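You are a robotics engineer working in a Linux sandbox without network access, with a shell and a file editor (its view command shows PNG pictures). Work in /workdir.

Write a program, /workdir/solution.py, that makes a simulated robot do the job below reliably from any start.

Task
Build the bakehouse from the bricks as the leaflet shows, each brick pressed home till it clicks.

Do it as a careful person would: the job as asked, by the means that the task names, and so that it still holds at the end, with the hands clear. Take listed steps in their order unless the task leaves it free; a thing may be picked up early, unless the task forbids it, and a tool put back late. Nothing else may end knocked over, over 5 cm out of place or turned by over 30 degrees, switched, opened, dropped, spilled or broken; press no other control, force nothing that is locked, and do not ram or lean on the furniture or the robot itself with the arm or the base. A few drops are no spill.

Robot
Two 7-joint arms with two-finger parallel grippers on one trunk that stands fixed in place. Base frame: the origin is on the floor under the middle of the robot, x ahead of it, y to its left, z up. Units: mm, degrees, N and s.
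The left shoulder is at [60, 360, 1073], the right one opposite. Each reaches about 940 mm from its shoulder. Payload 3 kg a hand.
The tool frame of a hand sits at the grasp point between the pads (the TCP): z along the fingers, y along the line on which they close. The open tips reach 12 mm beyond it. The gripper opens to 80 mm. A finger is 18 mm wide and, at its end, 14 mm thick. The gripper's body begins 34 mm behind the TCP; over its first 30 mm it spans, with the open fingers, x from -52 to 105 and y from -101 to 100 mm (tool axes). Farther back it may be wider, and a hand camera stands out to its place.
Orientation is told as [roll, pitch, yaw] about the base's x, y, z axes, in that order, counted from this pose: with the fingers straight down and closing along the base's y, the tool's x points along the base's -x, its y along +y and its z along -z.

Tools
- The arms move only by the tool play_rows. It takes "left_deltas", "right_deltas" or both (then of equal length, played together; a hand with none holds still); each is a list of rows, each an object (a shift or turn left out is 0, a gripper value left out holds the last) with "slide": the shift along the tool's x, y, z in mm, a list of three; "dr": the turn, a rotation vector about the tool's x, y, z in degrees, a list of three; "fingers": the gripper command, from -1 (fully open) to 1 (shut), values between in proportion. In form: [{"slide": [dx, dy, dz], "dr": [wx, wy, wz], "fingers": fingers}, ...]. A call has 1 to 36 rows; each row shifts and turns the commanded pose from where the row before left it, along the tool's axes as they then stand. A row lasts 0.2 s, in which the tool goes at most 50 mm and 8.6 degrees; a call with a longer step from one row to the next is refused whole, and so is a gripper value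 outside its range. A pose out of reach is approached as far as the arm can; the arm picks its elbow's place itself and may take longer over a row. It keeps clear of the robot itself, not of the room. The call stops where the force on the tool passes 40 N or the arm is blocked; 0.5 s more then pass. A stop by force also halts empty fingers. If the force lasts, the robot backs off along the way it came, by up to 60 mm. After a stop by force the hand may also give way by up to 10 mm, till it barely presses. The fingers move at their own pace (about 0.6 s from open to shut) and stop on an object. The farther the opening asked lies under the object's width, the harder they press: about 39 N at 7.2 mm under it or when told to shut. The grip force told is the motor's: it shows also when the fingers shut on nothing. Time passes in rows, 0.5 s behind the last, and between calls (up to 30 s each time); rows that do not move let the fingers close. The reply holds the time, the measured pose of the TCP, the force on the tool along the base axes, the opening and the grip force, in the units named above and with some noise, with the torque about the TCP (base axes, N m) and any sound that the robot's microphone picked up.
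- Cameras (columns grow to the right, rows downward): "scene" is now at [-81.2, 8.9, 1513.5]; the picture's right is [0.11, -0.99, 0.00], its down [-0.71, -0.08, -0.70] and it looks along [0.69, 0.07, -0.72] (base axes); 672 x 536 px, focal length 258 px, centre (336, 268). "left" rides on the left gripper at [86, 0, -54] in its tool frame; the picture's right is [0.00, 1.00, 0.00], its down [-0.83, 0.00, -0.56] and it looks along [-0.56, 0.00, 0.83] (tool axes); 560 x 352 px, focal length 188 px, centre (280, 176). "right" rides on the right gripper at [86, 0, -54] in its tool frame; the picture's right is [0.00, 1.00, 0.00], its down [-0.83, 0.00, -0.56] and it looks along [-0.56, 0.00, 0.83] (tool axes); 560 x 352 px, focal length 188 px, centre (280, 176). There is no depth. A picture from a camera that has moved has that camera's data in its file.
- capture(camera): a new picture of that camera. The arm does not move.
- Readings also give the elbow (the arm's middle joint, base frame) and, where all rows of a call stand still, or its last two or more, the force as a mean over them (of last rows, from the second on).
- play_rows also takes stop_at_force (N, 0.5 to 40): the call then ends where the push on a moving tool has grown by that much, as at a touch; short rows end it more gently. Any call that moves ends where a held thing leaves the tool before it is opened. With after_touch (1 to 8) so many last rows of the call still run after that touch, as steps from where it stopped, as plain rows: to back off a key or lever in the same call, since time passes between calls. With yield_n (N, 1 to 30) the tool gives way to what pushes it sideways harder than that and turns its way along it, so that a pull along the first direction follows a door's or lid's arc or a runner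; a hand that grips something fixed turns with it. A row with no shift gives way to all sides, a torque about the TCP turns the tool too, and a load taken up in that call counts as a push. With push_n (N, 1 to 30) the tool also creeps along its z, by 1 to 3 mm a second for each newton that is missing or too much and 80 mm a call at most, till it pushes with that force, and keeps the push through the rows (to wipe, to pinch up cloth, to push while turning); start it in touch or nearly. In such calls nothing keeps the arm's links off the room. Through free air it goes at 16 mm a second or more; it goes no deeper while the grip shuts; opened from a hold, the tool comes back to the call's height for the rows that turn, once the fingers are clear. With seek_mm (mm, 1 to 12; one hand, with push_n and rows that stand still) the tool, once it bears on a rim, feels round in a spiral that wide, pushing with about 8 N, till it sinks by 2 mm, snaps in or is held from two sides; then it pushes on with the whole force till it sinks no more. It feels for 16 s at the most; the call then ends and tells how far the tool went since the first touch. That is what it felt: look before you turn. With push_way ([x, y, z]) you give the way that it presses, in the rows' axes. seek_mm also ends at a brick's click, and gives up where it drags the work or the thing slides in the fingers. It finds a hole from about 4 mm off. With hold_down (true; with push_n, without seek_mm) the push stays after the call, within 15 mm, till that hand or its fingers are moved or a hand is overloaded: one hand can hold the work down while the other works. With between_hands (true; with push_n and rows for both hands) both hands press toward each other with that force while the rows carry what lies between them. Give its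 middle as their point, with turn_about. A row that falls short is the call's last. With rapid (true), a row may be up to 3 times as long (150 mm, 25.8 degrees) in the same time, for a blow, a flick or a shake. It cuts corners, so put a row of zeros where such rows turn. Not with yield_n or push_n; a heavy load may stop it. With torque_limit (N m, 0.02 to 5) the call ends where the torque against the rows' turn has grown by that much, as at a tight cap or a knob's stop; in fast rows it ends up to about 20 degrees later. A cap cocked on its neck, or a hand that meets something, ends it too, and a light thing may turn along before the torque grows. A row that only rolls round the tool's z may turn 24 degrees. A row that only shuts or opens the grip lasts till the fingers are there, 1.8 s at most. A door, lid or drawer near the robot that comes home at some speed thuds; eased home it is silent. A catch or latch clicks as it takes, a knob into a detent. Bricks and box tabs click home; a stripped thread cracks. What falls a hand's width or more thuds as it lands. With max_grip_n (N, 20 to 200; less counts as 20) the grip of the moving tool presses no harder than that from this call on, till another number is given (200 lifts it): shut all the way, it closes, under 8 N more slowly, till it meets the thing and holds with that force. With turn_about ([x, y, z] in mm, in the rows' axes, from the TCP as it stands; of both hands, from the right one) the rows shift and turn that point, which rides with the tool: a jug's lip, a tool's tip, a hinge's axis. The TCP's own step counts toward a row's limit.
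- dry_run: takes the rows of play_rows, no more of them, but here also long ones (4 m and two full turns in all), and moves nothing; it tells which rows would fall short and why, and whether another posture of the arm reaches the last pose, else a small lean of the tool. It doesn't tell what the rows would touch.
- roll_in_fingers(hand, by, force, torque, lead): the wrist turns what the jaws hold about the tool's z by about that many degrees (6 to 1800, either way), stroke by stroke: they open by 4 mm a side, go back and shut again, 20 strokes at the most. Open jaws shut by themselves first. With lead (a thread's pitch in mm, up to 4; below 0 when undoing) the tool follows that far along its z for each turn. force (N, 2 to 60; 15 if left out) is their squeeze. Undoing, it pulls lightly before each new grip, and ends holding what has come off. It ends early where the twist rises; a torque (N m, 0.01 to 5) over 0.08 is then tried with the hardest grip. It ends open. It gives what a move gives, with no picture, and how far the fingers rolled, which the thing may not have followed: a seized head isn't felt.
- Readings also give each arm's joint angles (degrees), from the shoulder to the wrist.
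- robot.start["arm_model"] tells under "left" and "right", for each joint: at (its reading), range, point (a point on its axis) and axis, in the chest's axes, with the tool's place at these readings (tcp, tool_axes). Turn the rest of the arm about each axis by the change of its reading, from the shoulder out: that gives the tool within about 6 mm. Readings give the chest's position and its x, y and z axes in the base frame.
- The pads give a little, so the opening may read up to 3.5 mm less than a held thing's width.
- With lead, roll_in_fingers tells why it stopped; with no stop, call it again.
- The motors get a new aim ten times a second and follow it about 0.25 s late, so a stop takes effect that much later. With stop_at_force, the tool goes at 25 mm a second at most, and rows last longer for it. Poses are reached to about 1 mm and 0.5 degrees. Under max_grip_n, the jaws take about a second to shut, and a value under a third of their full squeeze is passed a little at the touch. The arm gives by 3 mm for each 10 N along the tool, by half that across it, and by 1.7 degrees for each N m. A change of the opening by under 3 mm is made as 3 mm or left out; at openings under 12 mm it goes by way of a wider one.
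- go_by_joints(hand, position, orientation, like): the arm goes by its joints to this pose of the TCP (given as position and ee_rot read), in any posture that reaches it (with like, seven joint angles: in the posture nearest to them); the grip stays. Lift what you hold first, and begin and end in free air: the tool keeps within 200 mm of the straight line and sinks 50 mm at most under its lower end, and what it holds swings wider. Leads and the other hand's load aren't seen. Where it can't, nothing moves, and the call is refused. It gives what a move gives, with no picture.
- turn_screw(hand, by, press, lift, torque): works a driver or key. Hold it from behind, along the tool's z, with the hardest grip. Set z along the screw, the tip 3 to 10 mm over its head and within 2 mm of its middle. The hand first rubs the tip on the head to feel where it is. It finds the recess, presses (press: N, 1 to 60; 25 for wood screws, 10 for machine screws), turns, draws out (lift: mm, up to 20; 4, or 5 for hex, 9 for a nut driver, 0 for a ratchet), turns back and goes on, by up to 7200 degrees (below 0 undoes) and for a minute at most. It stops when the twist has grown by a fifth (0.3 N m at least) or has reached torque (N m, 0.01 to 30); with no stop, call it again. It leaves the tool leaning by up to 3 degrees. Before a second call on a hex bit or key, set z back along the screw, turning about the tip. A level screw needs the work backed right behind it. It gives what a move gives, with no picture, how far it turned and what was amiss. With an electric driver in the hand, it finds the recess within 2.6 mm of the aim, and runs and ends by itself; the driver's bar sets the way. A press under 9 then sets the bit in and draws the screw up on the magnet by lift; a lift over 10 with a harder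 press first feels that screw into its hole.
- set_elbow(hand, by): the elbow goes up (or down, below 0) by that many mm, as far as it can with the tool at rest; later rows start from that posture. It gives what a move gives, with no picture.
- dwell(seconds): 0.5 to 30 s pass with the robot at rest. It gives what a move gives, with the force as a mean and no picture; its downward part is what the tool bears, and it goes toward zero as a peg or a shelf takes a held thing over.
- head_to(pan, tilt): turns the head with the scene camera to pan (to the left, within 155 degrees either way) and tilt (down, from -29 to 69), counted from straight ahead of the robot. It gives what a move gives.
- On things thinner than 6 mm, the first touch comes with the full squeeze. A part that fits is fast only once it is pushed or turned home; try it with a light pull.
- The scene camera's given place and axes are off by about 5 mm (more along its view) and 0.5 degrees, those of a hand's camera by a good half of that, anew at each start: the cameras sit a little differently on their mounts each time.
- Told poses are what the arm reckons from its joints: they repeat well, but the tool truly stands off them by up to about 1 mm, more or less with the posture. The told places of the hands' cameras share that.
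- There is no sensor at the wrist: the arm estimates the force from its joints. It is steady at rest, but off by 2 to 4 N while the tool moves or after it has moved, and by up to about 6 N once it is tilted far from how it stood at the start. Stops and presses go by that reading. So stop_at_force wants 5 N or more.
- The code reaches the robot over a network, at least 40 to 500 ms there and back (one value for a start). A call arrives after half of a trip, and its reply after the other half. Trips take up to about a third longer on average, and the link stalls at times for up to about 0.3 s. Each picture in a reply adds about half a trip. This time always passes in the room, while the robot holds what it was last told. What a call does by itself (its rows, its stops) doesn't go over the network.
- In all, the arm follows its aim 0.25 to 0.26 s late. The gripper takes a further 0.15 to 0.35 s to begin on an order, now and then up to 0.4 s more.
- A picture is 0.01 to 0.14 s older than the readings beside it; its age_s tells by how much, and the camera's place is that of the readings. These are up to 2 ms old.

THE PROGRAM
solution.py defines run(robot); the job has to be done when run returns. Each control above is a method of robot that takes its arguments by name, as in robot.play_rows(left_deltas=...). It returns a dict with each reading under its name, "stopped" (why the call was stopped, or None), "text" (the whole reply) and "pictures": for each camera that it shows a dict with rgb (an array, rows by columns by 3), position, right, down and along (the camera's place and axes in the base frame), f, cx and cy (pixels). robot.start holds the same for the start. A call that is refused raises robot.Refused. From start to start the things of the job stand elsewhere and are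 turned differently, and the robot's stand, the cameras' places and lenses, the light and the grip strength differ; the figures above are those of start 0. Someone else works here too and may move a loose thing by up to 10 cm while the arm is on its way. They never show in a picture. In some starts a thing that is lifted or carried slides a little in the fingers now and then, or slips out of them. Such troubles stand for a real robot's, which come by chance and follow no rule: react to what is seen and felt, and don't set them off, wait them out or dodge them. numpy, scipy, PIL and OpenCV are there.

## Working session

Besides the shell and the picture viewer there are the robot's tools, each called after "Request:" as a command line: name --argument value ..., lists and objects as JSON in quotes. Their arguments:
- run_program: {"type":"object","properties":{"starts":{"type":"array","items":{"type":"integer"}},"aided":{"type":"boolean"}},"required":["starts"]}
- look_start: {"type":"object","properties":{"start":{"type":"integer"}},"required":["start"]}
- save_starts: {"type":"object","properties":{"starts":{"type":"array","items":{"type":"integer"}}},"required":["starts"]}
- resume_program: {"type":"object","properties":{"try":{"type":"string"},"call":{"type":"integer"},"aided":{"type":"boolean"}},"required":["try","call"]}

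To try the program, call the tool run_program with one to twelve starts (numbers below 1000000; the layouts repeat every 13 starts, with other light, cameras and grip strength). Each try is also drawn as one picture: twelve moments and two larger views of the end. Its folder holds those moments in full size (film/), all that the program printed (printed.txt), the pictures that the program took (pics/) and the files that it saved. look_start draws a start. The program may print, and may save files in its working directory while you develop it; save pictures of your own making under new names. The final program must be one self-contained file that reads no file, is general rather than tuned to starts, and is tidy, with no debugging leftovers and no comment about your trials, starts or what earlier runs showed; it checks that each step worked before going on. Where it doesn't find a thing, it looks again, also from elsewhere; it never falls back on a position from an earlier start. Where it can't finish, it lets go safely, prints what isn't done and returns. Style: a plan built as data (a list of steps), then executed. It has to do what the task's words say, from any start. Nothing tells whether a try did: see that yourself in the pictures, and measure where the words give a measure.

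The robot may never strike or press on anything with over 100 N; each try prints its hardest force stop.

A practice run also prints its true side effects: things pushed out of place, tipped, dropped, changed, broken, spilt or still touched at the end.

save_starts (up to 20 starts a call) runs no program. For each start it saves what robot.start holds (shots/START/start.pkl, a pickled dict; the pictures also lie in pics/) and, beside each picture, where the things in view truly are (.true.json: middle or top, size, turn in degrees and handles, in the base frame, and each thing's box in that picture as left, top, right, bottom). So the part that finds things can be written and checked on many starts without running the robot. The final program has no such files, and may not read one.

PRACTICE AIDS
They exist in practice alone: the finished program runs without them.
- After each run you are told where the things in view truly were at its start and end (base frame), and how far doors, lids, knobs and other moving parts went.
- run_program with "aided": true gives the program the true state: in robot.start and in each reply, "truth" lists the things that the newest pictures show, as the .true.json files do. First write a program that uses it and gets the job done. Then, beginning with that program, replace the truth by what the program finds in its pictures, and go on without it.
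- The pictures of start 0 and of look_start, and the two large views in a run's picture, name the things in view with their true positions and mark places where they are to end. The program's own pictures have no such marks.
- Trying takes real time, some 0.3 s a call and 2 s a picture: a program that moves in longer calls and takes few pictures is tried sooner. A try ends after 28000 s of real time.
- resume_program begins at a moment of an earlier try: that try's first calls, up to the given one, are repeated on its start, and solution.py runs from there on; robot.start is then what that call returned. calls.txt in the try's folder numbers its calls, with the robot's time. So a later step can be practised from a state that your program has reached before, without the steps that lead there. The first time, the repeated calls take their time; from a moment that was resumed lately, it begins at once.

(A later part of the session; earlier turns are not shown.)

```bash
cd /workdir && cat src/c_arm.py src/d_map.py
```

```text
# ------------------------------------------------------------------------------------------
# The arms

DOWN = pose(turn=(0, 180, 0))
OPEN, SHUT, TIP = 80.0, 0.0, 12.5
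ROW_SHIFT, ROW_TURN, ROWS_PER_CALL = 40.0, 8.0, 36
PUSHES = (15, 27, 27)
HOME, ENGAGED, LED_IN = 1.5, 2.2, 3.4  # a part less high than this over its seat is home, fast, or over its studs


class Trouble(Exception):
    """A move or a check failed; the step may be tried again."""


def hand_pose(xyz, yaw, tilt=0.0):
    """At yaw 0 the camera is on the robot's side of the fingers; a tilt raises the camera."""
    return flat(*xyz, yaw) @ pose(turn=(0, tilt, 0)) @ DOWN


def heading(tool):
    return np.degrees(np.arctan2(-tool[1, 0] - tool[0, 1], tool[1, 1] - tool[0, 0]))


def yaw_and_lean(tool):
    """Splits a hand's orientation into a turn about the vertical and a lean in the turned axes."""
    return heading(tool), six(flat(0, 0, 0, -heading(tool)) @ tool @ DOWN)[3:]


class Arm:
    """One arm with its gripper and its camera. aim is the pose that it was last told, load what it holds."""

    WRIST_REACH, ROLL_MIDDLE, ROLL_RANGE = 714.0, -45.0, 152.0

    def __init__(self, robot, side):
        self.robot, self.side = robot, side
        self.sign = 1 if side == "left" else -1
        self.shoulder = np.add(robot.start["chest position"], (60, 360 * self.sign, 0))
        self.home = hand_pose(self.shoulder + (580, 120 * self.sign, -100), -33 * self.sign)
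        self.mount, self.load = np.eye(4), None
        self.reply, self.heard = robot.start, Counter()
        self.aim = self.tool

    def call(self, control, **arguments):
        """Uses a control of the robot, keeps its readings and counts the sounds."""
        try:
            self.reply = {**self.reply, **getattr(self.robot, control)(**arguments)}
        except self.robot.Refused as refusal:
            self.aim = self.tool
            raise Trouble(f"the {self.side} arm refused a move ({refusal})") from None
        for line in self.reply["text"].splitlines():
            if "heard" in line:
                self.heard.update({sound: line.count(sound) for sound in ("click", "pop")})

    @property
    def tool(self):
        turn = Rotation.from_euler("xyz", self.reply[self.side + "_ee_rot"], degrees=True)
        return pose(self.reply[self.side + "_position"], turn.as_rotvec(degrees=True)) @ DOWN

    @property
    def width(self):
        return self.reply[self.side + "_width"]

    def spans(self, kind):
        """Whether the fingers stand as far apart as when they grip a part by its sides."""
        return abs(self.width - (2 * kind.half[1] - 0.8)) < 2

    @property
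    def give(self):
        """How far the hand gives way for each newton from below: in the tool, and about shoulder and elbow."""
        tool, up = self.tool, np.array([0, 0, 1.0])
        give = 0.15 * (up + tool[2, 2] * tool[:3, 2])
        for pivot, stiffness in ((self.shoulder, 2.6e6), (self.reply[self.side + "_elbow"], 2.1e6)):
            lever = tool[:3, 3] - pivot
            give += np.cross(np.cross(lever, up), lever) / stiffness
        return give

    @property
    def twisted(self):
        """Whether the arm has drifted out of its natural posture, in which no shoulder joint nears its end."""
        joints = self.reply[self.side + "_joint angles"]
        return joints[1] < 3 or abs(joints[0] + self.sign * self.azimuth(self.aim[:3, 3])) > 70

    def azimuth(self, points):
        return np.degrees(np.arctan2(points[..., 1] - self.shoulder[1], points[..., 0] - self.shoulder[0]))

    def roll(self, tool, shifts=0):
        """How far the last joint stands from the middle of its range."""
        return wrap(self.sign * (heading(tool) - self.azimuth(tool[:3, 3] + shifts)) - self.ROLL_MIDDLE)

    def spare_reach(self, tool, shifts=0):
        flange = tool[:3, 3] + shifts - 207 * tool[:3, 2] - self.shoulder
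        along = flange @ tool[:3, 2]
        return self.WRIST_REACH - np.hypot(np.sqrt((flange ** 2).sum(-1) - along ** 2) - 88, along)

    def reaches(self, tool, shifts=0, spare=0):
        """Whether the arm can take a pose, or that pose under each of several shifts."""
        return (self.spare_reach(tool, shifts) >= spare) & (abs(self.roll(tool, shifts)) <= self.ROLL_RANGE - spare / 2)

    def drawn_in(self, tool):
        """The pose, shifted toward the shoulder if it lies beyond reach."""
        inward = np.r_[(self.shoulder - tool[:3, 3])[:2], 0]
        while self.spare_reach(tool) < 2:
            tool = shifted(tool, 3 * inward / norm(inward))
        return tool

    def way(self, start, goal, step=ROW_SHIFT):
        """Poses from start to goal, one a row, turning the way that the last joint allows."""
        (yaw, lean), (_, last_lean) = yaw_and_lean(start), yaw_and_lean(goal)
        swing = self.azimuth(goal[:3, 3]) - self.azimuth(start[:3, 3])
        turn = self.sign * (self.roll(goal) - self.roll(start)) + swing
        shift = goal[:3, 3] - start[:3, 3]
        count = int(max(norm(shift) / step, np.hypot(turn, norm(last_lean - lean)) / ROW_TURN)) + 1
        return [flat(*(start[:3, 3] + s * shift), yaw + s * turn) @ pose(turn=lean + s * (last_lean - lean)) @ DOWN
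                for s in np.arange(1, count + 1) / count]

    def play(self, poses, width=None, pressing=False, **options):
        """Runs through poses, one a row; tells whether the hand ended where it was aimed."""
        rows = []
        for goal in poses[:ROWS_PER_CALL]:
            step = six(inv(self.aim) @ goal).round(3)
            rows.append({"slide": step[:3].tolist(), "dr": step[3:].tolist()})
            self.aim = goal
        if width is not None:
            rows[0]["fingers"] = float(np.clip(1 - width / 40, -1, 1))
        self.call("play_rows", **{self.side + "_deltas": rows}, **options)
        off = six(inv(self.aim) @ self.tool)
        if self.reply["stopped"] or not pressing and (norm(off[:3]) > 2.5 or norm(off[3:]) > 1.5):
            self.aim = self.tool
            return False
        return True

    def move(self, *goals, width=None):
        """Goes through free air by way of the goals; falling a little short is made up for once."""
        poses = []
        for goal in goals:
            poses += self.way(poses[-1] if poses else self.aim, goal) + [goal] * (goal is not goals[-1])
        for first in range(0, len(poses), ROWS_PER_CALL):
            batch = poses[first:first + ROWS_PER_CALL]
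            if self.play(batch, width):
                continue
            if not self.reply["stopped"] and norm(self.aim[:3, 3] - batch[-1][:3, 3]) < 40:
                self.play(self.way(self.aim, batch[-1]))
            if self.reply["stopped"] or norm(six(inv(batch[-1]) @ self.tool)) > 6:
                raise Trouble(f"the {self.side} hand didn't get where it was sent")

    def swing_home(self):
        """Goes home in the natural posture, from high over the table."""
        self.call("go_by_joints", hand=self.side, position=self.home[:3, 3].tolist(),
                  orientation=[0, 0, heading(self.home)], like=[-12, 15, 0, 110, 0, 55, -45])
        self.aim = self.tool

    def feel(self, goal):
        """Goes down to a goal, the last bit slowly; tells whether the hand touched something on the way."""
        self.aim = self.tool
        near = shifted(goal, (0, 0, np.clip(self.aim[2, 3] - goal[2, 3], 0, 6)))
        poses = self.way(self.aim, near, 5) + self.way(near, goal, 2)
        for first in range(0, len(poses), ROWS_PER_CALL):
            if not self.play(poses[first:first + ROWS_PER_CALL], stop_at_force=7):
                break
        if not self.reply["stopped"] and norm(six(inv(goal) @ self.tool)) > 4:
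            raise Trouble(f"the {self.side} hand didn't get all the way down")
        return bool(self.reply["stopped"])

    def settle(self, goal, swing):
        """Gets to a nearby goal precisely. The joints stick on small steps, so every try swings out first."""
        aim = goal @ inv(self.tool) @ self.aim
        for _ in range(5):
            out = shifted(aim, swing) @ flat(0, 0, 0, 2)
            if not self.play([out, out, aim, aim]) and self.reply["stopped"]:
                raise Trouble(f"the {self.side} hand met something")
            miss = six(inv(self.tool) @ goal)
            if norm(miss[:3]) < 0.3 and norm(miss[3:]) < 0.35:
                return
            aim = aim @ pose(0.8 * miss[:3], 0.8 * miss[3:])

    def bear(self, rest, force):
        """Presses straight down with a force, or eases off at 0. rest is the aim at which the hand just touches."""
        touch, goal = (shifted(rest, -push * self.give) for push in (0, force))
        poses = self.way(self.aim, touch, 2.5) if self.aim[2, 3] > touch[2, 3] else []
        poses += self.way(poses[-1] if poses else self.aim, goal, 2.5)
        return self.play(poses + [goal] * 2, pressing=True)

    def push_home(self, height):
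        """Presses until it clicks with the hand at a height, or as hard as is safe, and eases off again.
        Returns how far over that height the hand stayed, and whether it clicked."""
        clicks, rest, gap = self.heard["click"], shifted(self.aim, (0, 0, height - self.tool[2, 3])), 1.0
        for force in PUSHES:
            stopped = not self.bear(shifted(rest, (0, 0, gap)), force)
            gap = self.tool[2, 3] - height
            if stopped or gap < -LED_IN or self.heard["click"] > clicks and gap < ENGAGED:
                break
        if not stopped:
            self.bear(shifted(rest, (0, 0, gap)), 0)
        return self.tool[2, 3] - height, self.heard["click"] > clicks

    def rise(self, height):
        self.move(self.drawn_in(shifted(self.aim, (0, 0, height))))

    def set_fingers(self, width, squeeze=200):
        self.play([self.aim], width, max_grip_n=squeeze)

    def look(self):
        self.call("capture", camera=self.side)
        return View(self.reply["pictures"][self.side], self.mount, self.width)

    def overhead(self, place, height):
        """The pose from which the camera looks straight down on a place, or as nearly as the arm reaches."""
        yaw, distance = self.azimuth(np.asarray(place)), max(norm(place - self.shoulder[:2]) - 40, 610)
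        return self.drawn_in(hand_pose(carry(flat(*self.shoulder[:2], height, yaw), (distance, 0, 0)), yaw + 180, 35))
# ------------------------------------------------------------------------------------------
# What is on the table

HAND_BODY = [corners((-22, 22), (-102, 102), (-100, -33)), corners((-53, -20), (-17, 17), (-80, -41)),
             corners((20, 106), (-15, 15), (-100, -46)), corners((-55, 55), (-55, 55), (-220, -100))]
HAND_AXES = np.array([(1, 0, 0), (0, 1, 0), (0, 0, 1), (0, 0.8, 0.6), (0, -0.8, 0.6)])


def hand_pieces(width):
    return np.array(finger_pieces(width) + HAND_BODY)


def footprint(kind, at):
    return hull(carry(at, kind.box))


def distance_between(one, other):
    """The distance between two convex polygons, at least; below 0 where they overlap."""
    edges = np.concatenate([polygon - np.roll(polygon, 1, 0) for polygon in (one, other)])
    normals = edges[:, ::-1] * (1, -1) / (norm(edges, axis=1, keepdims=True) + 1e-9)
    a, b = one @ normals.T, other @ normals.T
    return np.maximum(a.min(0) - b.max(0), b.min(0) - a.max(0)).max()


class Obstacles:
    """Things as convex columns, which a hand that comes from above has to stay clear of."""

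    def __init__(self, things):
        things = list(things) or [(UNKNOWN, flat(0, 0, -1e4))]
        self.points = np.array([carry(at, kind.column) for kind, at in things])
        self.axes = np.array([np.r_[at[:3, :3].T, [at[:3, :3] @ kind.slant]] for kind, at in things])
        self.own = np.einsum("npi,nai->nap", self.points, self.axes)

    def gaps(self, tool, pieces):
        """Each obstacle's least distance from pieces that ride with the tool."""
        def apart(a, b):
            return np.maximum(a.min(-1) - b.max(-1), b.min(-1) - a.max(-1)).max(-1)

        pieces = carry(tool, pieces)
        hand_axes = HAND_AXES @ tool[:3, :3].T
        by_hand = apart((hand_axes @ pieces.transpose(0, 2, 1))[:, None], hand_axes @ self.points.transpose(0, 2, 1))
        by_own = apart(self.axes @ pieces.transpose(0, 2, 1)[:, None], self.own)
        return np.maximum(by_hand, by_own).min(0)

    def gap(self, tool, pieces):
        return self.gaps(tool, pieces).min()


class Slab:
    """A strip of what stands leaning back beyond the free table top: the leaflet."""

    column = np.array([(x, y, z) for y in (-20, 20)
                       for x, z in ((0, -200), (400, -200), (400, 300), (120, 300), (0, 0))], float)
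    slant = np.array([-300, 0, 120]) / np.hypot(300, 120)


class Item:
    """Something loose on the table, with what the pictures so far took it for."""

    def __init__(self, sighting):
        self.votes, self.best = Counter(), {}
        self.add(sighting)

    def add(self, sighting):
        merit = (sighting.score - 0.6) * (300 / sighting.distance) ** 2 * (0.15 if sighting.cut else 1)
        self.votes[sighting.kind] += merit
        if merit > 0.6 * self.best.get(sighting.kind, (0,))[0]:
            self.best[sighting.kind] = (merit, sighting.pose)
        self.kind = max(self.votes, key=self.votes.get)
        self.pose = self.best[self.kind][1]

    def settle(self, kind, at, weight=2.0):
        """Takes a close measurement, which outweighs the sightings so far."""
        self.votes = Counter({other: 0.3 * votes for other, votes in self.votes.items()})
        self.votes[kind] += max(self.votes.values()) + weight
        self.kind, self.pose, self.best[kind] = kind, at, (weight, at)

    @property
    def footprint(self):
        return footprint(self.kind, self.pose)


class TableMap:
    """The table's height, where its top has been seen, and the loose things on it."""

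    CORNER, CELL, SHAPE = np.array([300.0, -900.0]), 5.0, (200, 360)

    def __init__(self, height):
        self.height = height
        self.top = np.zeros(self.SHAPE[::-1], np.uint8)
        self.items = []

    def cells(self, points):
        return np.int32(np.round((points - self.CORNER) / self.CELL))

    def note(self, view, covered):
        """Brings the map up to date with a picture; returns each item with its sighting in it."""
        hidden = view.blind | covered
        bare = (view.family == TABLE) & ~hidden
        laid = view.from_above(opened(bare, 3), self.height, self.CORNER, self.SHAPE, self.CELL)
        reach = cv2.circle(np.zeros_like(self.top), self.cells(view.eye[:2]).tolist(),
                           int(2.5 * (view.eye[2] - self.height) / self.CELL), 1, -1)
        self.top |= (laid > 0.9) & (reach > 0)
        for item in list(self.items):
            core = view.cover([carry(item.pose, corners((-5, 5), (-5, 5), (2, min(item.kind.height, 9))))])
            if (core & bare).sum() > max(5, 0.7 * core.sum()):
                self.items.remove(item)
        seen = {}
        for sighting in sight_parts(view, self.height, hidden):
            outline = footprint(sighting.kind, sighting.pose)
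            middle = sighting.pose[:2, 3]
            same = [item for item in self.items if item not in seen and distance_between(item.footprint, outline) < -6]
            if same:
                item = min(same, key=lambda item: norm(item.pose[:2, 3] - middle))
                item.add(sighting)
            else:
                item = Item(sighting)
                self.items.append(item)
            seen[item] = sighting
        for item in seen:
            self.drop_doubles(item)
        return {item: sighting for item, sighting in seen.items() if item in self.items}

    def drop_doubles(self, item):
        """Of two items in one place, the one with less support goes."""
        for other in list(self.items):
            if other is not item and item in self.items and distance_between(item.footprint, other.footprint) < -12:
                self.items.remove(min(item, other, key=lambda one: one.votes[one.kind]))

    def mark(self, outline):
        """Counts an outline as table top. What was seen deep inside it was a part of the house."""
        cv2.fillConvexPoly(self.top, self.cells(outline), 1)
        self.items = [item for item in self.items if distance_between(item.footprint, outline) > -8]

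    def known_top(self):
        """The table top, with the gaps that things on it leave closed."""
        top = self.top.copy()
        for item in self.items:
            cv2.fillConvexPoly(top, self.cells(item.footprint), 1)
        return cv2.morphologyEx(top, cv2.MORPH_CLOSE, disc(7))

    def backdrop(self):
        """Slabs along the far end of the known top."""
        top, slabs = self.known_top(), []
        for row in range(0, self.SHAPE[1], 8):
            filled = np.r_[top[row:row + 8].all(0), False]
            if filled.sum() > 20:
                first = np.argmax(filled)
                x, y = self.CORNER + self.CELL * np.array([first + np.argmin(filled[first:]), row + 3.5])
                slabs.append((Slab, flat(x, y, self.height)))
        return slabs
```

```bash
cd /workdir && cat src/e_planner.py
```

```text
# ------------------------------------------------------------------------------------------
# Deciding what to do next

Grip = namedtuple("Grip", "hand tilt cost")
Pick = namedtuple("Pick", "cost arm start grip")
Carry = namedtuple("Carry", "arm item hand start goal step")
Drag = namedtuple("Drag", "arm item hand width shift")
FINGER_ROOM, MOAT, EASY_REACH = 4.5, 22.0, 10.0
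TIP_GAP = {ORANGE: 2.7, BEAM: 1.0, ROOF: 3.0, YELLOW: 3.0}


def opening(kind):
    return 2 * (kind.half[1] + FINGER_ROOM)


def tip_drop(tilt):
    """How far the lowest edge of tilted finger tips lies under the TCP."""
    return TIP * np.cos(np.radians(tilt)) + 9 * abs(np.sin(np.radians(tilt)))


@lru_cache(None)
def grips_of(kind):
    """Hand poses in a part's frame. The fingers close across its width, their tips above the studs it will sit on."""
    grips = []
    itself = Obstacles([(kind, np.eye(4))])
    slope = kind.form == "slope"
    offsets = (0,) if kind is ROUND else (0, -24, 24) if kind.half[0] > 40 else (0, -4, 4)
    for turn, tilt, offset in product((0, 180) if slope else (0,), (0, 15, -15, 25, 35, 45), offsets):
        gap = min(TIP_GAP.get(kind, 6.5), 3 if tilt > 15 else np.inf)
        hand = hand_pose((offset - 4 * (kind is ROOF), 0, gap + tip_drop(tilt)), turn, tilt)
        if itself.gap(hand, np.array(HAND_BODY)) > 1.5:
            grips.append(Grip(hand, tilt, abs(tilt) / 10 + (tilt < 0) / 2 + abs(offset) / 6))
    return grips


def backed_off(hand):
    """The pose from which the hand takes its last look at what it will grip."""
    return hand @ pose((0, 0, -55))


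class Planner:
    """Knows the table and the house so far, and picks the next carry or drag."""

    def __init__(self, arms, table):
        self.arms, self.table = arms, table
        self.base = None
        self.built = []

    @property
    def remaining(self):
        return PLAN[len(self.built):]

    @property
    def loose(self):
        return [item for item in self.table.items if item is not self.base]

    def house(self, base, steps):
        return [(step.kind, base @ step.at) for step in steps]

    def obstacles(self, without=None, base=None, steps=None):
        things = [(item.kind, item.pose) for item in self.loose if item is not without] + self.table.backdrop()
        if self.base and without is not self.base:
            base = self.base.pose if base is None else base
            things += [(BASE, base)] + self.house(base, self.built if steps is None else steps)
        return Obstacles(things)

    def candidates(self, kind):
        """The items that may be of a kind, the likeliest first."""
        def belief(item):
            return item.votes[kind] / (sum(item.votes.values()) + 0.1)

        return sorted((item for item in self.loose if item.votes[kind] > 0), key=lambda item: -belief(item))

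    def step_for(self, item):
        return next((step for step in self.remaining if step.kind is item.kind), None)

    @staticmethod
    @lru_cache(None)
    def fittings(index):
        """For each grip that clears the house at a step: its cost, and the part's and the hand's pose on the plate."""
        step = PLAN[index]
        house = Obstacles((earlier.kind, earlier.at) for earlier in PLAN[:index]
                          if earlier.at[2, 3] + earlier.kind.height > step.at[2, 3] + 1)
        pieces = hand_pieces(opening(step.kind))
        result = {}
        for grip in grips_of(step.kind):
            if grip.tilt <= 15 and abs(grip.hand[0, 3]) < 10:
                for at in step.kind.stances(step.at):
                    gap = house.gap(at @ grip.hand, pieces)
                    if gap > 2.5:
                        result.setdefault(id(grip), []).append((8 / gap, at, at @ grip.hand))
        return result

    def picks(self, kind, at, obstacles):
        """The ways in which a part that lies at a pose can be gripped, the best first."""
        picks, pieces = [], hand_pieces(opening(kind))
        for start, grip in product(kind.stances(at), grips_of(kind)):
            hand = start @ grip.hand
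            arms = [arm for arm in self.arms if arm.reaches(hand) and arm.reaches(backed_off(hand))]
            gap = obstacles.gap(hand, pieces) if arms else 0
            for arm in arms if gap > 1 else ():
                stay = min(norm(six(inv(arm.aim) @ backed_off(hand))) / 100, 0.8)
                strain = max(0, 1.5 - arm.spare_reach(hand) / 20) + (arm.roll(hand) / arm.ROLL_RANGE) ** 6
                picks.append(Pick(grip.cost + 5 / gap + stay + 0.5 * strain, arm, start, grip))
        return sorted(picks, key=lambda pick: pick.cost)

    def direct(self, item, at, step, base, steps):
        """The carry from a pose straight to a step's place, if there is one."""
        fittings = self.fittings(next(i for i, other in enumerate(PLAN) if other is step))
        best = (np.inf, None)
        for pick in self.picks(step.kind, at, self.obstacles(item, base, steps)):
            for cost, goal, hand in fittings.get(id(pick.grip), ()):
                hand = base @ hand
                if pick.cost + cost < best[0] and pick.arm.reaches(hand, spare=EASY_REACH):
                    cost += pick.cost + (pick.arm.roll(hand) / pick.arm.ROLL_RANGE) ** 4
                    if cost < best[0]:
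                        best = (cost, Carry(pick.arm, item, pick.start @ pick.grip.hand, pick.start, goal, step))
        return best[1]

    def placers(self, index, base, shifts=0, spare=0):
        """For each arm, whether it reaches a step's place."""
        hands = [hand for options in self.fittings(index).values() for _, _, hand in options]
        return np.array([np.any([arm.reaches(base @ hand, shifts, EASY_REACH + spare) for hand in hands], 0)
                         for arm in self.arms])

    def in_the_way(self, item, shift):
        """The other things that lie on an item's way, or too near where it ends."""
        goal = item.footprint + shift[:2]
        way = hull(np.r_[item.footprint, goal])
        return [other for other in self.loose if other is not item and (
            distance_between(other.footprint, goal) < MOAT - 8 * (not shift.any())
            or shift.any() and distance_between(other.footprint, way) < 8)]

    def on_the_top(self, outline, shifts):
        """For each shift, whether an outline lies well within the table top."""
        inside = cv2.distanceTransform(self.table.known_top(), cv2.DIST_L2, 3) * self.table.CELL
        cells = np.clip(self.table.cells(outline + shifts[:, None, :2]), 0, np.subtract(self.table.SHAPE, 1))
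        return inside[cells[..., 1], cells[..., 0]].min(1) > 20

    def site_shift(self):
        """Where to the base plate is best slid so that the arms can build on it with the fewest extra moves."""
        shifts = np.array([(x, y, 0) for x in range(-300, 101, 20) for y in range(-400, 401, 20)], float)
        moved = shifts.any(1)
        cost = np.where(moved & ~self.on_the_top(self.base.footprint, shifts), np.inf, moved + norm(shifts, axis=1) / 300)
        taken = []
        for index in range(len(self.built), len(PLAN)):
            can = self.placers(index, self.base.pose, shifts, 14 * moved)
            item = next((item for item in self.candidates(PLAN[index].kind) if item not in taken), None)
            taken.append(item)
            far = np.array([norm(item.pose[:2, 3] - arm.shoulder[:2]) if item else 0 for arm in self.arms])
            extra = (far > 770) * (1.0 if far.min() < 770 else 0.5 * (far > far.min()))
            cost += np.where(can, extra[:, None], np.inf).min(0)
        best = (np.inf, None)
        for i in np.argsort(cost):
            if cost[i] >= best[0]:
                break
            total = cost[i] + len(self.in_the_way(self.base, shifts[i]))
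            if total < best[0]:
                best = (total, shifts[i])
        return best[1]

    def spots(self, item, site):
        """Free poses on the table for a part, the nearest first; they keep clear of the plate and its way."""
        others = [other.footprint for other in self.loose if other is not item]
        plate = footprint(BASE, site)
        zones = [(outline, 26) for outline in others] + [(plate, 50), (hull(np.r_[plate, self.base.footprint]), 24)]
        free = self.table.known_top()
        for outline, _ in zones:
            cv2.fillConvexPoly(free, self.table.cells(outline), 0)
        room = cv2.distanceTransform(free, cv2.DIST_L2, 3)[::3, ::3] * self.table.CELL
        rows, columns = np.nonzero(room > 22 + min(item.kind.half))
        places = self.table.CORNER + 3 * self.table.CELL * np.c_[columns, rows]
        cost = norm(places - item.pose[:2, 3], axis=1) - 2 * np.minimum(room[rows, columns], 35 + max(item.kind.half))
        nearest = np.min([norm(places - arm.shoulder[:2], axis=1) for arm in self.arms], 0)
        for i in np.argsort(cost):
            for turn in (0, 30, -30, 60, -60, 90, -90, 135, -135, 180) if 480 < nearest[i] < 745 else ():
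                at = flat(*places[i], self.table.height, yaw_of(item.pose) + turn)
                outline = footprint(item.kind, at)
                if ((turn or norm(places[i] - item.pose[:2, 3]) > 15)
                        and all(distance_between(outline, zone) > margin for zone, margin in zones)):
                    yield at

    def set_aside(self, item, site, picks=None, avoid=None):
        """A carry to a free spot: one from which the part can be built in later, if there is any."""
        step, obstacles = self.step_for(item), self.obstacles(item)
        picks = self.picks(item.kind, item.pose, obstacles) if picks is None else picks
        if not picks:
            return None
        index = next((i for i, other in enumerate(PLAN) if other is step), None)
        placers = [arm for arm, can in zip(self.arms, self.placers(index, site)) if can] if step else self.arms
        pieces, fallback, tries = hand_pieces(opening(item.kind)), None, 0
        for at in self.spots(item, site):
            near = any(norm(at[:2, 3] - arm.shoulder[:2]) < 755 for arm in placers)
            if (fallback and not near) or (avoid is not None and distance_between(footprint(item.kind, at), avoid) < 24):
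                continue
            for pick in picks[:12]:
                goal = at @ inv(item.pose) @ pick.start
                hand = goal @ pick.grip.hand
                if pick.arm.reaches(hand, spare=EASY_REACH) and obstacles.gap(hand, pieces) > 5:
                    move = Carry(pick.arm, item, pick.start @ pick.grip.hand, pick.start, goal, None)
                    if step is None or near and self.direct(item, at, step, site, PLAN[:index]):
                        return move
                    fallback, tries = fallback or move, tries + near
                    break
            if tries > 150:
                break
        return fallback

    def shelf_for(self, arm, item):
        """A free pose on the table for the part that an arm holds."""
        obstacles, pieces = self.obstacles(), hand_pieces(opening(item.kind))
        for at in self.spots(item, self.base.pose):
            hand = at @ inv(arm.load.at)
            if arm.reaches(hand, spare=EASY_REACH) and obstacles.gap(hand, pieces) > 5:
                return at
        raise Trouble(f"there is no free spot for the {item.kind.name}")

    def pressing(self, step):
        """An arm and a pose on the plate that put shut fingers on a part's studs, unless these are covered."""
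        kind, options = step.kind, []
        top = carry(step.at, (10.5 - kind.half[0] if kind.form == "slope" else 0, 0, kind.height + STUD_HEIGHT))
        higher = Obstacles((other.kind, other.at) for other in self.built if other.at[2, 3] + other.kind.height > top[2])
        for arm, tilt, yaw in product(self.arms, (0, 15, 25, 35), (0, 180, 90, 270)):
            local = hand_pose(top + (0, 0, tip_drop(tilt)), yaw, tilt)
            hand = self.base.pose @ local
            if (higher.gap(local, hand_pieces(SHUT)) > 0.5 and arm.reaches(hand, spare=EASY_REACH / 2)
                    and arm.reaches(backed_off(hand))):
                away = min(norm(six(inv(arm.aim) @ hand)) / 100, 2)
                options.append((tilt / 10 + (yaw % 180 > 0) + away, arm, local))
        return min(options, key=lambda option: option[0])[1:] if options else None

    def drag(self, item, shift):
        """A way to slide an item by pressing the finger tips on it."""
        if item is self.base:
            width, points = 56, [(u, v) for u in (0, -40, 40) for v in (0, -28, 28)]
            things = self.house(item.pose, self.built)
        else:
            width, points = SHUT, [(10.5 - item.kind.half[0] if item.kind.form == "slope" else 0, 0)]
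            things = []
            lever = carry(inv(item.pose), carry(item.pose, (*points[0], 0)) + 11 * shift / norm(shift))
            if (abs(lever[:2]) > item.kind.half).any():
                return None
        pieces, others, own = hand_pieces(width), self.obstacles(item), Obstacles(things)
        best = (np.inf, None)
        for arm, point, tilt, yaw in product(self.arms, points, (0, 15, 25, 35, 45), range(0, 360, 15)):
            place = carry(item.pose, (*point, item.kind.height + STUD_HEIGHT + tip_drop(tilt)))
            hand = hand_pose(place, yaw_of(item.pose) + yaw, tilt)
            tips = carry(inv(item.pose) @ hand, [(0, side * (width / 2 + 7), 0) for side in (-1, 1)])
            cost = (tilt / 15 + norm(point) / 30 + (arm.roll(hand) / arm.ROLL_RANGE) ** 4
                    + max(0, 1.5 - arm.spare_reach(hand) / 10)
                    + min(norm(six(inv(arm.aim) @ backed_off(hand))) / 100, 0.8))
            if (cost < best[0] and (item is not self.base or (abs(tips[:, :2]) < np.subtract(BASE.half, 6)).all())
                    and arm.reaches(hand, np.array([0 * shift, shift])).all() and arm.reaches(backed_off(hand))
                    and own.gap(hand, pieces) > 4
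                    and all(others.gap(shifted(hand, s * shift), pieces) > 2 for s in np.linspace(0, 1, 9))):
                best = (cost, Drag(arm, item, hand, width, shift))
        return best[1]

    def slide_free(self, item, site):
        """Slides a part that no grip gets at to where one does, or first clears its way."""
        options, plate = [], self.base.footprint
        fixed = Obstacles(self.table.backdrop() + [(BASE, self.base.pose)] + self.house(self.base.pose, PLAN))
        for angle, length in product(range(0, 360, 15), (40, 60, 80, 110)):
            shift = length * np.array([np.cos(np.radians(angle)), np.sin(np.radians(angle)), 0])
            way = hull(np.r_[item.footprint, item.footprint + shift[:2]])
            if (distance_between(way, plate) > min(10, distance_between(item.footprint, plate) - 1)
                    and self.on_the_top(item.footprint, shift[None])[0]
                    and any(pick.arm.reaches(pick.start @ pick.grip.hand, spare=2 * EASY_REACH)
                            for pick in self.picks(item.kind, shifted(item.pose, shift), fixed))):
                blockers = self.in_the_way(item, shift)
                options.append((len(blockers), length, abs(angle - 180), shift, blockers, way))
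        for _, _, _, shift, blockers, way in sorted(options, key=lambda option: option[:3]):
            move = self.set_aside(blockers[0], site, avoid=way) if blockers else self.drag(item, shift)
            if move:
                return move
        return None

    def move_away(self, item, site):
        """Any move that gets a part toward a better spot: a carry, clearing its neighbours, or a drag."""
        move = self.set_aside(item, site)
        fixed = Obstacles(self.table.backdrop() + [(BASE, self.base.pose)] + self.house(self.base.pose, self.built))
        if move is None and self.picks(item.kind, item.pose, fixed):
            room = footprint(UNKNOWN, item.pose @ np.diag([3.0, 3.0, 1, 1]))
            near = sorted((other for other in self.loose if other is not item and distance_between(other.footprint, room) < 20),
                          key=lambda other: distance_between(other.footprint, item.footprint))
            move = next(filter(None, (self.set_aside(other, site, avoid=room) for other in near)), None)
        return move or self.slide_free(item, site)

    def next_move(self, item):
        """The next thing to do toward building an item in as the next step."""
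        shift = self.site_shift()
        if shift is None:
            return None
        site = shifted(self.base.pose, shift)
        blockers = self.in_the_way(self.base, shift)
        blockers.sort(key=lambda other: min(norm(other.pose[:3, 3] - arm.aim[:3, 3]) for arm in self.arms))
        move = next(filter(None, (self.move_away(other, site) for other in blockers)), None)
        if move or shift.any():
            return move or self.drag(self.base, shift)
        step, after = self.remaining[0], PLAN[:len(self.built) + 1]
        for other in self.loose:
            if (other is not item and self.step_for(other) and distance_between(other.footprint, self.base.footprint) < 110
                    and not self.picks(other.kind, other.pose, self.obstacles(other, steps=after))):
                move = move or self.move_away(other, site)
        return move or self.direct(item, item.pose, step, site, self.built) or self.move_away(item, site)
```

```bash
cd /workdir && cat src/f_builder.py
```

```text
# ------------------------------------------------------------------------------------------
# Doing it

Load = namedtuple("Load", "item kind gripped at")  # the part's pose in the tool frame, at the grip and now
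IN_HAND, AS_GRIPPED = (3, 0.5, 2, 0.2, 4, 0.4), (3, 0.5, 0, 0, 0, 0.4)
ON_SITE = (10, 10, 2, 0.5, 0.5, 5)
HOVER, READY = 32.0, 6.5  # heights of a part over its seat: clear of its neighbours, and just over the studs
TRIES = 8
PECKS = ((0, 0), (1, 0), (-1, 0), (0, 0.9), (0, -0.9), (2, 0), (-2, 0))  # where to try, along the tool's x and y


class Builder:
    """Looks, grips, carries and presses."""

    def __init__(self, robot):
        self.robot = robot
        self.arms = [Arm(robot, side) for side in ("left", "right")]
        self.table = TableMap(0.0)
        self.planner = Planner(self.arms, self.table)
        self.surveys = self.pops_mended = 0

    # Moving about

    def travel(self, arm, goal, width=None):
        """Goes up, across and down to a goal, or to as low above it as is safe. The other arm makes room."""
        for other in self.arms:
            if other is not arm or arm.twisted:
                self.park(other)
        self.cruise(arm, goal, width)

    def park(self, arm):
        if norm(six(inv(arm.home) @ arm.aim)) > 10:
            self.cruise(arm, arm.home)
        if arm.twisted:
            arm.swing_home()

    def cruise(self, arm, goal, width=None):
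        obstacles = self.planner.obstacles()
        pieces = np.r_[hand_pieces(arm.width), hand_pieces(arm.width if width is None else width)]
        if arm.load:
            pieces = np.r_[pieces, [carry(arm.load.at, arm.load.kind.box)]]

        def safe_height(tool, z):
            z = max(z, self.table.height + 30 + tool[2, 3] - carry(tool, pieces)[..., 2].min())
            while z < self.table.height + 240 and obstacles.gap(at_height(tool, z), pieces) < 8:
                z += 4
            return z

        top = max(arm.aim[2, 3], goal[2, 3])
        for tool in arm.way(arm.aim, goal, 12):
            top = safe_height(tool, top)
        corners_of_way = [at_height(arm.aim, top), at_height(goal, top), at_height(goal, safe_height(goal, goal[2, 3]))]
        arm.move(*map(arm.drawn_in, corners_of_way), width=width)

    # Looking

    def house_cover(self, view, margin):
        base = self.planner.base
        things = [(BASE, base.pose)] + self.planner.house(base.pose, self.planner.built) if base else []
        return view.cover([carry(at, kind.shell) for kind, at in things], margin)

    def load_cover(self, view, arm):
        return view.cover([carry(view.tool @ arm.load.at, arm.load.kind.box)] if arm.load else [], 4)

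    def base_has_moved(self, view, hidden):
        inner = view.cover([carry(self.planner.base.pose, corners((-68, 68), (-36, 36), (PLATE,)))]) & ~hidden
        return (inner & (view.family == TABLE)).sum() > 0.08 * inner.sum() + 40

    def note(self, view, arm):
        """Enters a picture in the map; returns the items in it with their sightings."""
        covered = self.load_cover(view, arm)
        if self.planner.base and self.base_has_moved(view, view.blind | covered):
            self.find_base(arm)
        return self.table.note(view, covered | self.house_cover(view, 5))

    def look_down(self, arm, place, height=175):
        self.travel(arm, arm.overhead(place, self.table.height + height), None if arm.load else SHUT)
        return arm.look()

    def survey(self, arm):
        """Looks over the arm's half of the table, from other places each time."""
        x, spread = ((730, 0), (680, 50), (790, -50))[self.surveys // 2 % 3]
        self.surveys += 1
        views = []
        for y in (450, 270, 90):
            views.append(self.look_down(arm, (x, arm.sign * (y + spread))))
            self.note(views[-1], arm)
        return views

    def get_bearings(self):
        """Finds the table and what is on it, and where each camera really sits."""
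        views = [(View(self.robot.start["pictures"][arm.side], arm.mount, OPEN), arm) for arm in self.arms]
        for arm in self.arms:
            arm.swing_home()
        self.planner.base, self.table.items = None, []
        self.table.height = self.find_table(views)
        for view, arm in views:
            self.note(view, arm)
        heights = []
        for arm in self.arms:
            views += [(view, arm) for view in self.survey(arm)]
            heights.append(self.calibrate(arm))
        self.table.height, self.table.items = np.mean(heights), []
        for view, arm in views:
            view.use_mount(arm.mount)
            self.note(view, arm)
        self.planner.base = self.find(BASE)
        self.table.items.remove(self.planner.base)
        self.set_base(self.planner.base.pose)
        self.find_base(min(self.arms, key=lambda arm: norm(arm.shoulder - self.planner.base.pose[:3, 3])))

    def find_table(self, views):
        heights = [height for view, _ in views if (height := gauge_table(view))]
        for (x, y), arm in product(((700, 160), (720, 330), (660, 250)), self.arms):
            if not heights:
                arm.move(arm.overhead((x, arm.sign * y), arm.aim[2, 3]), width=SHUT)
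                views.append((arm.look(), arm))
                arm.move(arm.home)
                heights = [height for view, _ in views[-1:] if (height := gauge_table(view))]
        if not heights:
            raise Trouble("the base plate is nowhere to be seen")
        return np.mean(heights)

    def calibrate(self, arm):
        """Looks at one part from all round to find how the camera sits on the hand; returns the table's height."""
        def stations(item):
            place, obstacles = item.pose[:3, 3], self.planner.obstacles()
            turns = [(140, 0), (45, 0), (0, 30), (-45, 0), (-90, 30), (-140, 0), (-135, 30)]
            poses = [hand_pose(place + (0, 0, 12), arm.azimuth(place) + arm.sign * (roll + arm.ROLL_MIDDLE), tilt)
                     @ pose((10, 0, -65 - tilt)) for roll, tilt in turns[::-1]]
            return [tool for tool in poses if arm.reaches(tool, spare=5) and arm.spare_reach(tool) < 290
                    and obstacles.gap(tool, hand_pieces(SHUT)) > 15]

        def merit(item):
            return len(stations(item)) + (item.kind is BASE) + (item.kind.colour in ("white", "orange")) / 2

        tried = []
        for _ in range(5):
            item = max((item for item in self.table.items if item.kind.form in ("block", "arch") and item.kind is not UNKNOWN
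                        and item not in tried), key=merit, default=None)
            if item is None:
                break
            tried.append(item)
            sights, guess = [], item.pose
            for tool in stations(item):
                self.travel(arm, tool, SHUT)
                view = arm.look()
                fit = measure(view, [(item.kind, np.eye(4))], guess, view.blind, (10, 10, 10, 0.5, 0.5, 10), 25, 15)
                if fit:
                    sights.append((view, fit))
                    guess = level(fit.pose, guess[2, 3])
            if len(sights) >= 5:
                _, at, discord = solve_mount(sights, guess, 30)
                if discord < 1.5 and abs((height := self.touch(arm, item.kind, at)) - at[2, 3]) < 5:
                    arm.mount = solve_mount(sights, at_height(at, height), 0.1)[0]
                    return height
            self.survey(arm)
        raise Trouble(f"the {arm.side} camera couldn't be calibrated")

    def touch(self, arm, kind, at):
        """The table's height, from a light touch on a part's studs."""
        top = kind.height + STUD_HEIGHT + TIP
        hand = arm.drawn_in(hand_pose(at[:3, 3] + (0, 0, top), heading(arm.aim)))
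        self.travel(arm, shifted(hand, (0, 0, 20)), SHUT)
        arm.feel(shifted(hand, (0, 0, -9)))
        height = arm.tool[2, 3] - top
        arm.rise(40)
        return height

    def find(self, kind):
        """The likeliest item of a kind; where there is none, the table is searched again."""
        for _ in range(4):
            for item in self.planner.candidates(kind):
                if item.kind is kind:
                    return item
            for arm in self.arms:
                self.survey(arm)
        raise Trouble(f"no {kind.name} is to be found")

    def house_group(self):
        return [(BASE, np.eye(4))] + [(step.kind, step.at) for step in self.planner.built]

    def set_base(self, at):
        base = self.planner.base
        base.settle(BASE, level(at, self.table.height))
        self.table.mark(base.footprint)

    def find_base(self, arm):
        """Finds the base plate anew, with the house on it, wherever it may have been moved."""
        for height in (200, 240, 170):
            view = self.look_down(arm, self.planner.base.pose[:2, 3], height)
            hidden = view.blind | self.load_cover(view, arm)
            for patch in sorted(patches_of((view.family == GREENISH) & ~hidden), key=np.sum)[-1:]:
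                middle = view.on_plane(pixels_of(patch), self.table.height + PLATE).mean(0)
                last = self.planner.base.pose
                guess = flat(*middle[:2], self.table.height, yaw_of(last))
                guess = match_outline(view, BASE, patch, hidden | (view.family > GREENISH), guess, 50, 90)
                stances = sorted(BASE.stances(guess), key=lambda at: abs(wrap(yaw_of(at) - yaw_of(last))))
                fits = [measure(view, self.house_group(), at, hidden, ON_SITE) for at in stances[:1 + len(self.planner.built)]]
                if any(fits):
                    return self.set_base(min(filter(None, fits), key=lambda fit: fit.misfit).pose)
        raise Trouble("the base plate can't be made out")

    def inspect(self, arm, item, hand, width):
        """Takes a close look at what the hand is about to touch."""
        self.travel(arm, backed_off(hand), width)
        view = arm.look()
        sighting = self.note(view, arm).get(item)
        if item is self.planner.base:
            fit = measure(view, self.house_group(), item.pose, view.blind, ON_SITE)
            self.set_base(fit.pose) if fit else self.find_base(arm)
        elif sighting:
            kind, fit = examine(view, sighting, self.table.height, view.blind | self.house_cover(view, 3))
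            item.settle(kind, level(fit.pose, self.table.height))
        else:
            if item in self.table.items:
                self.table.items.remove(item)
            self.note(self.look_down(arm, item.pose[:2, 3]), arm)

    def measure_load(self, arm, view, scales, behind=()):
        """Measures the held part in the fingers. Its height and tilt are those of the grip, unless it has slid."""
        _, kind, gripped, at = arm.load
        pads = [(PAD, view.tool @ pose((0, side * (kind.half[1] + 4.7), 0))) for side in (-1, 1)]
        group, scene = [(kind, np.eye(4))], (np.zeros_like(view.hand), [*behind, *pads])
        turning = (1, 1, 1, 1, 1, kind is not ROUND)
        fit = fit_looks(view, group, view.tool @ at, np.multiply(IN_HAND, turning), scales, *scene)
        change = six(inv(view.tool @ gripped) @ fit.pose)
        if abs(change[2]) < 2.2 and abs(change[4]) < 2.2:
            guess = view.tool @ gripped @ pose((change[0], 0, 0))
            fit = fit_looks(view, group, guess, np.multiply(AS_GRIPPED, turning), (1.1, 0.8, 0.7), *scene)
        arm.load = arm.load._replace(at=inv(view.tool) @ fit.pose)
        return fit.misfit

    def measure_seat(self, arm, goal, radius):
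        """Measures the house and the held part in one picture; returns the hand's pose with the part home."""
        view = arm.look()
        self.check_grip(arm)
        hidden, group = view.blind | self.load_cover(view, arm), self.house_group()
        fit = measure(view, group, self.planner.base.pose, hidden, ON_SITE, radius)
        if not fit:
            raise Trouble("the house isn't where it was")
        self.set_base(fit.pose)
        behind = [(kind, fit.pose @ at) for kind, at in group]
        if self.measure_load(arm, view, (1.6, 1.1, 0.8, 0.7), behind) > 0.9:
            raise Trouble(f"the {arm.load.kind.name} doesn't sit right in the fingers")
        seat = shifted(fit.pose @ goal, (arm.tool - view.tool)[:3, 3])
        return level(seat, self.table.height + goal[2, 3]) @ inv(arm.load.at)

    # Handling

    def check_load(self, arm):
        if arm.width < 5:
            kind, arm.load = arm.load.kind, None
            raise Trouble(f"the {kind.name} has left the fingers")

    def check_grip(self, arm):
        self.check_load(arm)
        if not arm.spans(arm.load.kind):
            raise Trouble(f"the {arm.load.kind.name} isn't held by its sides")

    def pick_up(self, arm, item, start, hand):
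        kind = item.kind
        self.travel(arm, shifted(hand, (0, 0, 25)), opening(kind))
        if arm.feel(hand) and arm.tool[2, 3] > hand[2, 3] + 2.5:
            raise Trouble(f"the fingers met something beside the {kind.name}")
        arm.set_fingers(SHUT)
        if not arm.spans(kind):
            raise Trouble(f"the fingers didn't shut on the {kind.name}")
        off = six(inv(start) @ hand @ inv(arm.tool) @ start) * (1, 0, 1, 0, 1, 0)
        gripped = inv(hand) @ start @ pose(off[:3], off[3:])
        arm.load = Load(item, kind, gripped, gripped)
        self.table.items = [other for other in self.table.items if other is not item]
        arm.move(at_height(hand, hand[2, 3] + 3), arm.drawn_in(shifted(hand, (0, 0, 35))))
        self.check_grip(arm)
        if self.measure_load(arm, arm.look(), (2.2, 1.5, 1.0, 0.7)) > 0.85:
            raise Trouble(f"what the fingers hold is no {kind.name}")

    def put_down(self, arm, goal):
        item, hand = arm.load.item, goal @ inv(arm.load.at)
        self.travel(arm, shifted(hand, (0, 0, 30)))
        self.note(arm.look(), arm)
        if self.planner.obstacles().gap(hand, np.r_[hand_pieces(arm.width + 10), [carry(arm.load.at, item.kind.box)]]) < 1:
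            raise Trouble(f"the spot for the {item.kind.name} isn't free")
        self.check_load(arm)
        arm.feel(shifted(hand, (0, 0, -1.5)))
        self.check_load(arm)
        item.settle(item.kind, goal)
        self.table.items.append(item)
        self.let_go(arm)

    def let_go(self, arm):
        """Eases the grip before it opens, as a part springs from a hard one."""
        kind, arm.load = arm.load.kind, None
        arm.set_fingers(SHUT, squeeze=20)
        arm.set_fingers(opening(kind), squeeze=20)
        arm.rise(45)

    def drag(self, move):
        arm = move.arm
        self.travel(arm, shifted(move.hand, (0, 0, 20)), move.width)
        if not arm.feel(shifted(move.hand, (0, 0, -7))) or arm.tool[2, 3] > move.hand[2, 3] + 4:
            raise Trouble(f"the fingers didn't come to rest on the {move.item.kind.name}")
        start = arm.tool
        way = arm.way(arm.aim, shifted(arm.aim, move.shift), max(5, norm(move.shift) / 35))
        arm.play(way, push_n=7, push_way=(-arm.aim[2, :3]).tolist())
        gone = (arm.tool - start)[:3, 3] * (1, 1, 0)
        move.item.settle(move.item.kind, shifted(move.item.pose, gone))
        arm.rise(45)
        if move.item is self.planner.base:
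            self.set_base(move.item.pose)
            self.find_base(arm)

    # Building

    def line_up(self, arm, goal):
        """Brings the held part over its studs by sight, keeping off its neighbours.
        Returns the hand's pose with the part home, and the side on which there is room."""
        beside = [step.at[:3, 3] for step in self.planner.built if step.at[2, 3] + step.kind.height > goal[2, 3] + 1]
        away = (goal[:3, 3] - np.mean(beside, 0)) * (1, 1, 0) if beside else np.zeros(3)
        away = self.planner.base.pose[:3, :3] @ away / (norm(away) + 1e-9)
        self.travel(arm, shifted(self.planner.base.pose @ goal @ inv(arm.load.at), 1.5 * away + (0, 0, HOVER)))
        home = self.measure_seat(arm, goal, 15)
        for _ in range(3):
            arm.move(at_height(shifted(home, 1.5 * away), arm.aim[2, 3]))
            if arm.feel(shifted(home, 1.5 * away + (0, 0, READY + 1))):
                raise Trouble(f"the {arm.load.kind.name} met something on its way down")
            last, home = home, self.measure_seat(arm, goal, 0)
            if norm(six(inv(last) @ home)) < 3:
                break
        return home, away

    def set_on(self, arm, goal):
        """Tries the held part on its studs, at the measured place and round it, and lets go once they take it.
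        Returns how far over its seat it stands, and whether it clicked."""
        for _ in range(2):
            home, away = self.line_up(arm, goal)
            swing = (4 * away if away.any() else carry(flat(0, 0, 0, heading(home)), (3, 3, 0))) + (0, 0, 6)
            for peck in PECKS:
                aside = carry(flat(0, 0, 0, heading(home)), (*peck, 0))
                if aside @ away < -1.5:
                    continue
                arm.settle(shifted(home, aside + 0.1 * away + (0, 0, READY)), swing)
                gap, clicked = arm.push_home(home[2, 3])
                if clicked or gap < LED_IN:
                    self.let_go(arm)
                    return gap, clicked
                arm.rise(READY + 2 - gap)
                self.check_grip(arm)
        raise Trouble(f"the {arm.load.kind.name} doesn't go onto its studs")

    def press(self, arm, local):
        """Presses on the house with shut fingers; returns as push_home does."""
        self.inspect(arm, self.planner.base, self.planner.base.pose @ local, SHUT)
        hand = self.planner.base.pose @ local
        self.travel(arm, shifted(hand, (0, 0, 20)), SHUT)
        if arm.feel(shifted(hand, (0, 0, 5.5))):
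            result = arm.tool[2, 3] - hand[2, 3], False
        else:
            result = arm.push_home(hand[2, 3])
        arm.rise(40)
        return result

    def build_in(self, move):
        """Carries a part to its place and makes sure that it is home; one that only rests there is gripped anew."""
        arm, item, hand, start, goal, step = move
        grip = inv(start) @ hand
        for _ in range(3):
            self.pick_up(arm, item, start, start @ grip)
            gap, clicked = self.set_on(arm, goal)
            for _ in range(2):
                if (not clicked or abs(gap) > HOME) and (pressing := self.planner.pressing(step)):
                    gap, click = self.press(*pressing)
                    clicked |= click
            if abs(gap) < HOME:
                return self.planner.built.append(step)
            if not 0 < gap < 2 * STUD_HEIGHT:
                break
            start = shifted(self.planner.base.pose @ goal, (0, 0, gap))
        raise Trouble(f"the {step.kind.name} didn't stay on its studs")

    def firm_up(self):
        """If anything was heard to pop loose, presses on all of the house that lies open."""
        for _ in range(3):
            pops = sum(arm.heard["pop"] for arm in self.arms)
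            if pops == self.pops_mended:
                break
            for step in self.planner.built:
                if pressing := self.planner.pressing(step):
                    self.press(*pressing)
            self.pops_mended = pops

    def perform(self, move):
        if isinstance(move, Drag):
            self.drag(move)
        elif move.step:
            self.build_in(move)
        else:
            self.pick_up(move.arm, move.item, move.start, move.hand)
            self.put_down(move.arm, move.goal)

    def advance(self, step):
        """Makes one move toward a step, once a close look has borne the move out."""
        looked_at = None
        for _ in range(6):
            move = self.planner.next_move(self.find(step.kind))
            if move is None:
                raise Trouble(f"there is no way to get at the {step.kind.name}")
            if (looked_at and move.arm is looked_at.arm and move.item is looked_at.item
                    and norm(six(inv(looked_at.hand) @ move.hand)) < 25):
                return self.perform(move)
            self.inspect(move.arm, move.item, move.hand, move.width if isinstance(move, Drag) else opening(move.item.kind))
            looked_at = move
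        raise Trouble(f"the looks at the {step.kind.name} don't agree")

    def build(self, step):
        for _ in range(30):
            self.firm_up()
            if any(done is step for done in self.planner.built):
                return
            self.advance(step)
        raise Trouble(f"the {step.kind.name} gets no nearer to its place")

    # Getting out of trouble

    def free_hand(self, arm):
        """Lifts a hand clear, looks at what is under it, and puts away what it still holds."""
        if not arm.load and arm.width > 5:
            arm.set_fingers(SHUT if arm.reply[arm.side + "_finger_force"] > 15 else arm.width, squeeze=20)
            arm.set_fingers(min(arm.width + 8, OPEN))
        arm.rise(40)
        if arm.twisted:
            self.park(arm)
        elif self.planner.base:
            self.note(self.look_down(arm, arm.aim[:2, 3]), arm)
        if arm.load:
            self.put_down(arm, self.planner.shelf_for(arm, arm.load.item))

    def recover(self):
        for arm, _ in product(self.arms, range(3)):
            try:
                if arm.load or arm.aim[2, 3] < self.table.height + 165:
                    self.free_hand(arm)
            except Trouble as trouble:
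                print(f"While recovering: {trouble}.")

    def persist(self, action, *arguments):
        """Does something, starting over after each trouble; tells whether it got done."""
        for _ in range(TRIES):
            try:
                action(*arguments)
                return True
            except Trouble as trouble:
                print(f"Trying again, since {trouble}.")
                self.recover()
        return False


def run(robot):
    builder = Builder(robot)
    if builder.persist(builder.get_bearings):
        for step in PLAN:
            if not builder.persist(builder.build, step):
                break
    for arm in builder.arms:
        builder.persist(builder.park, arm)
    for step in builder.planner.remaining:
        print(f"Not done: step {step.number}, the {step.kind.name}.")
```

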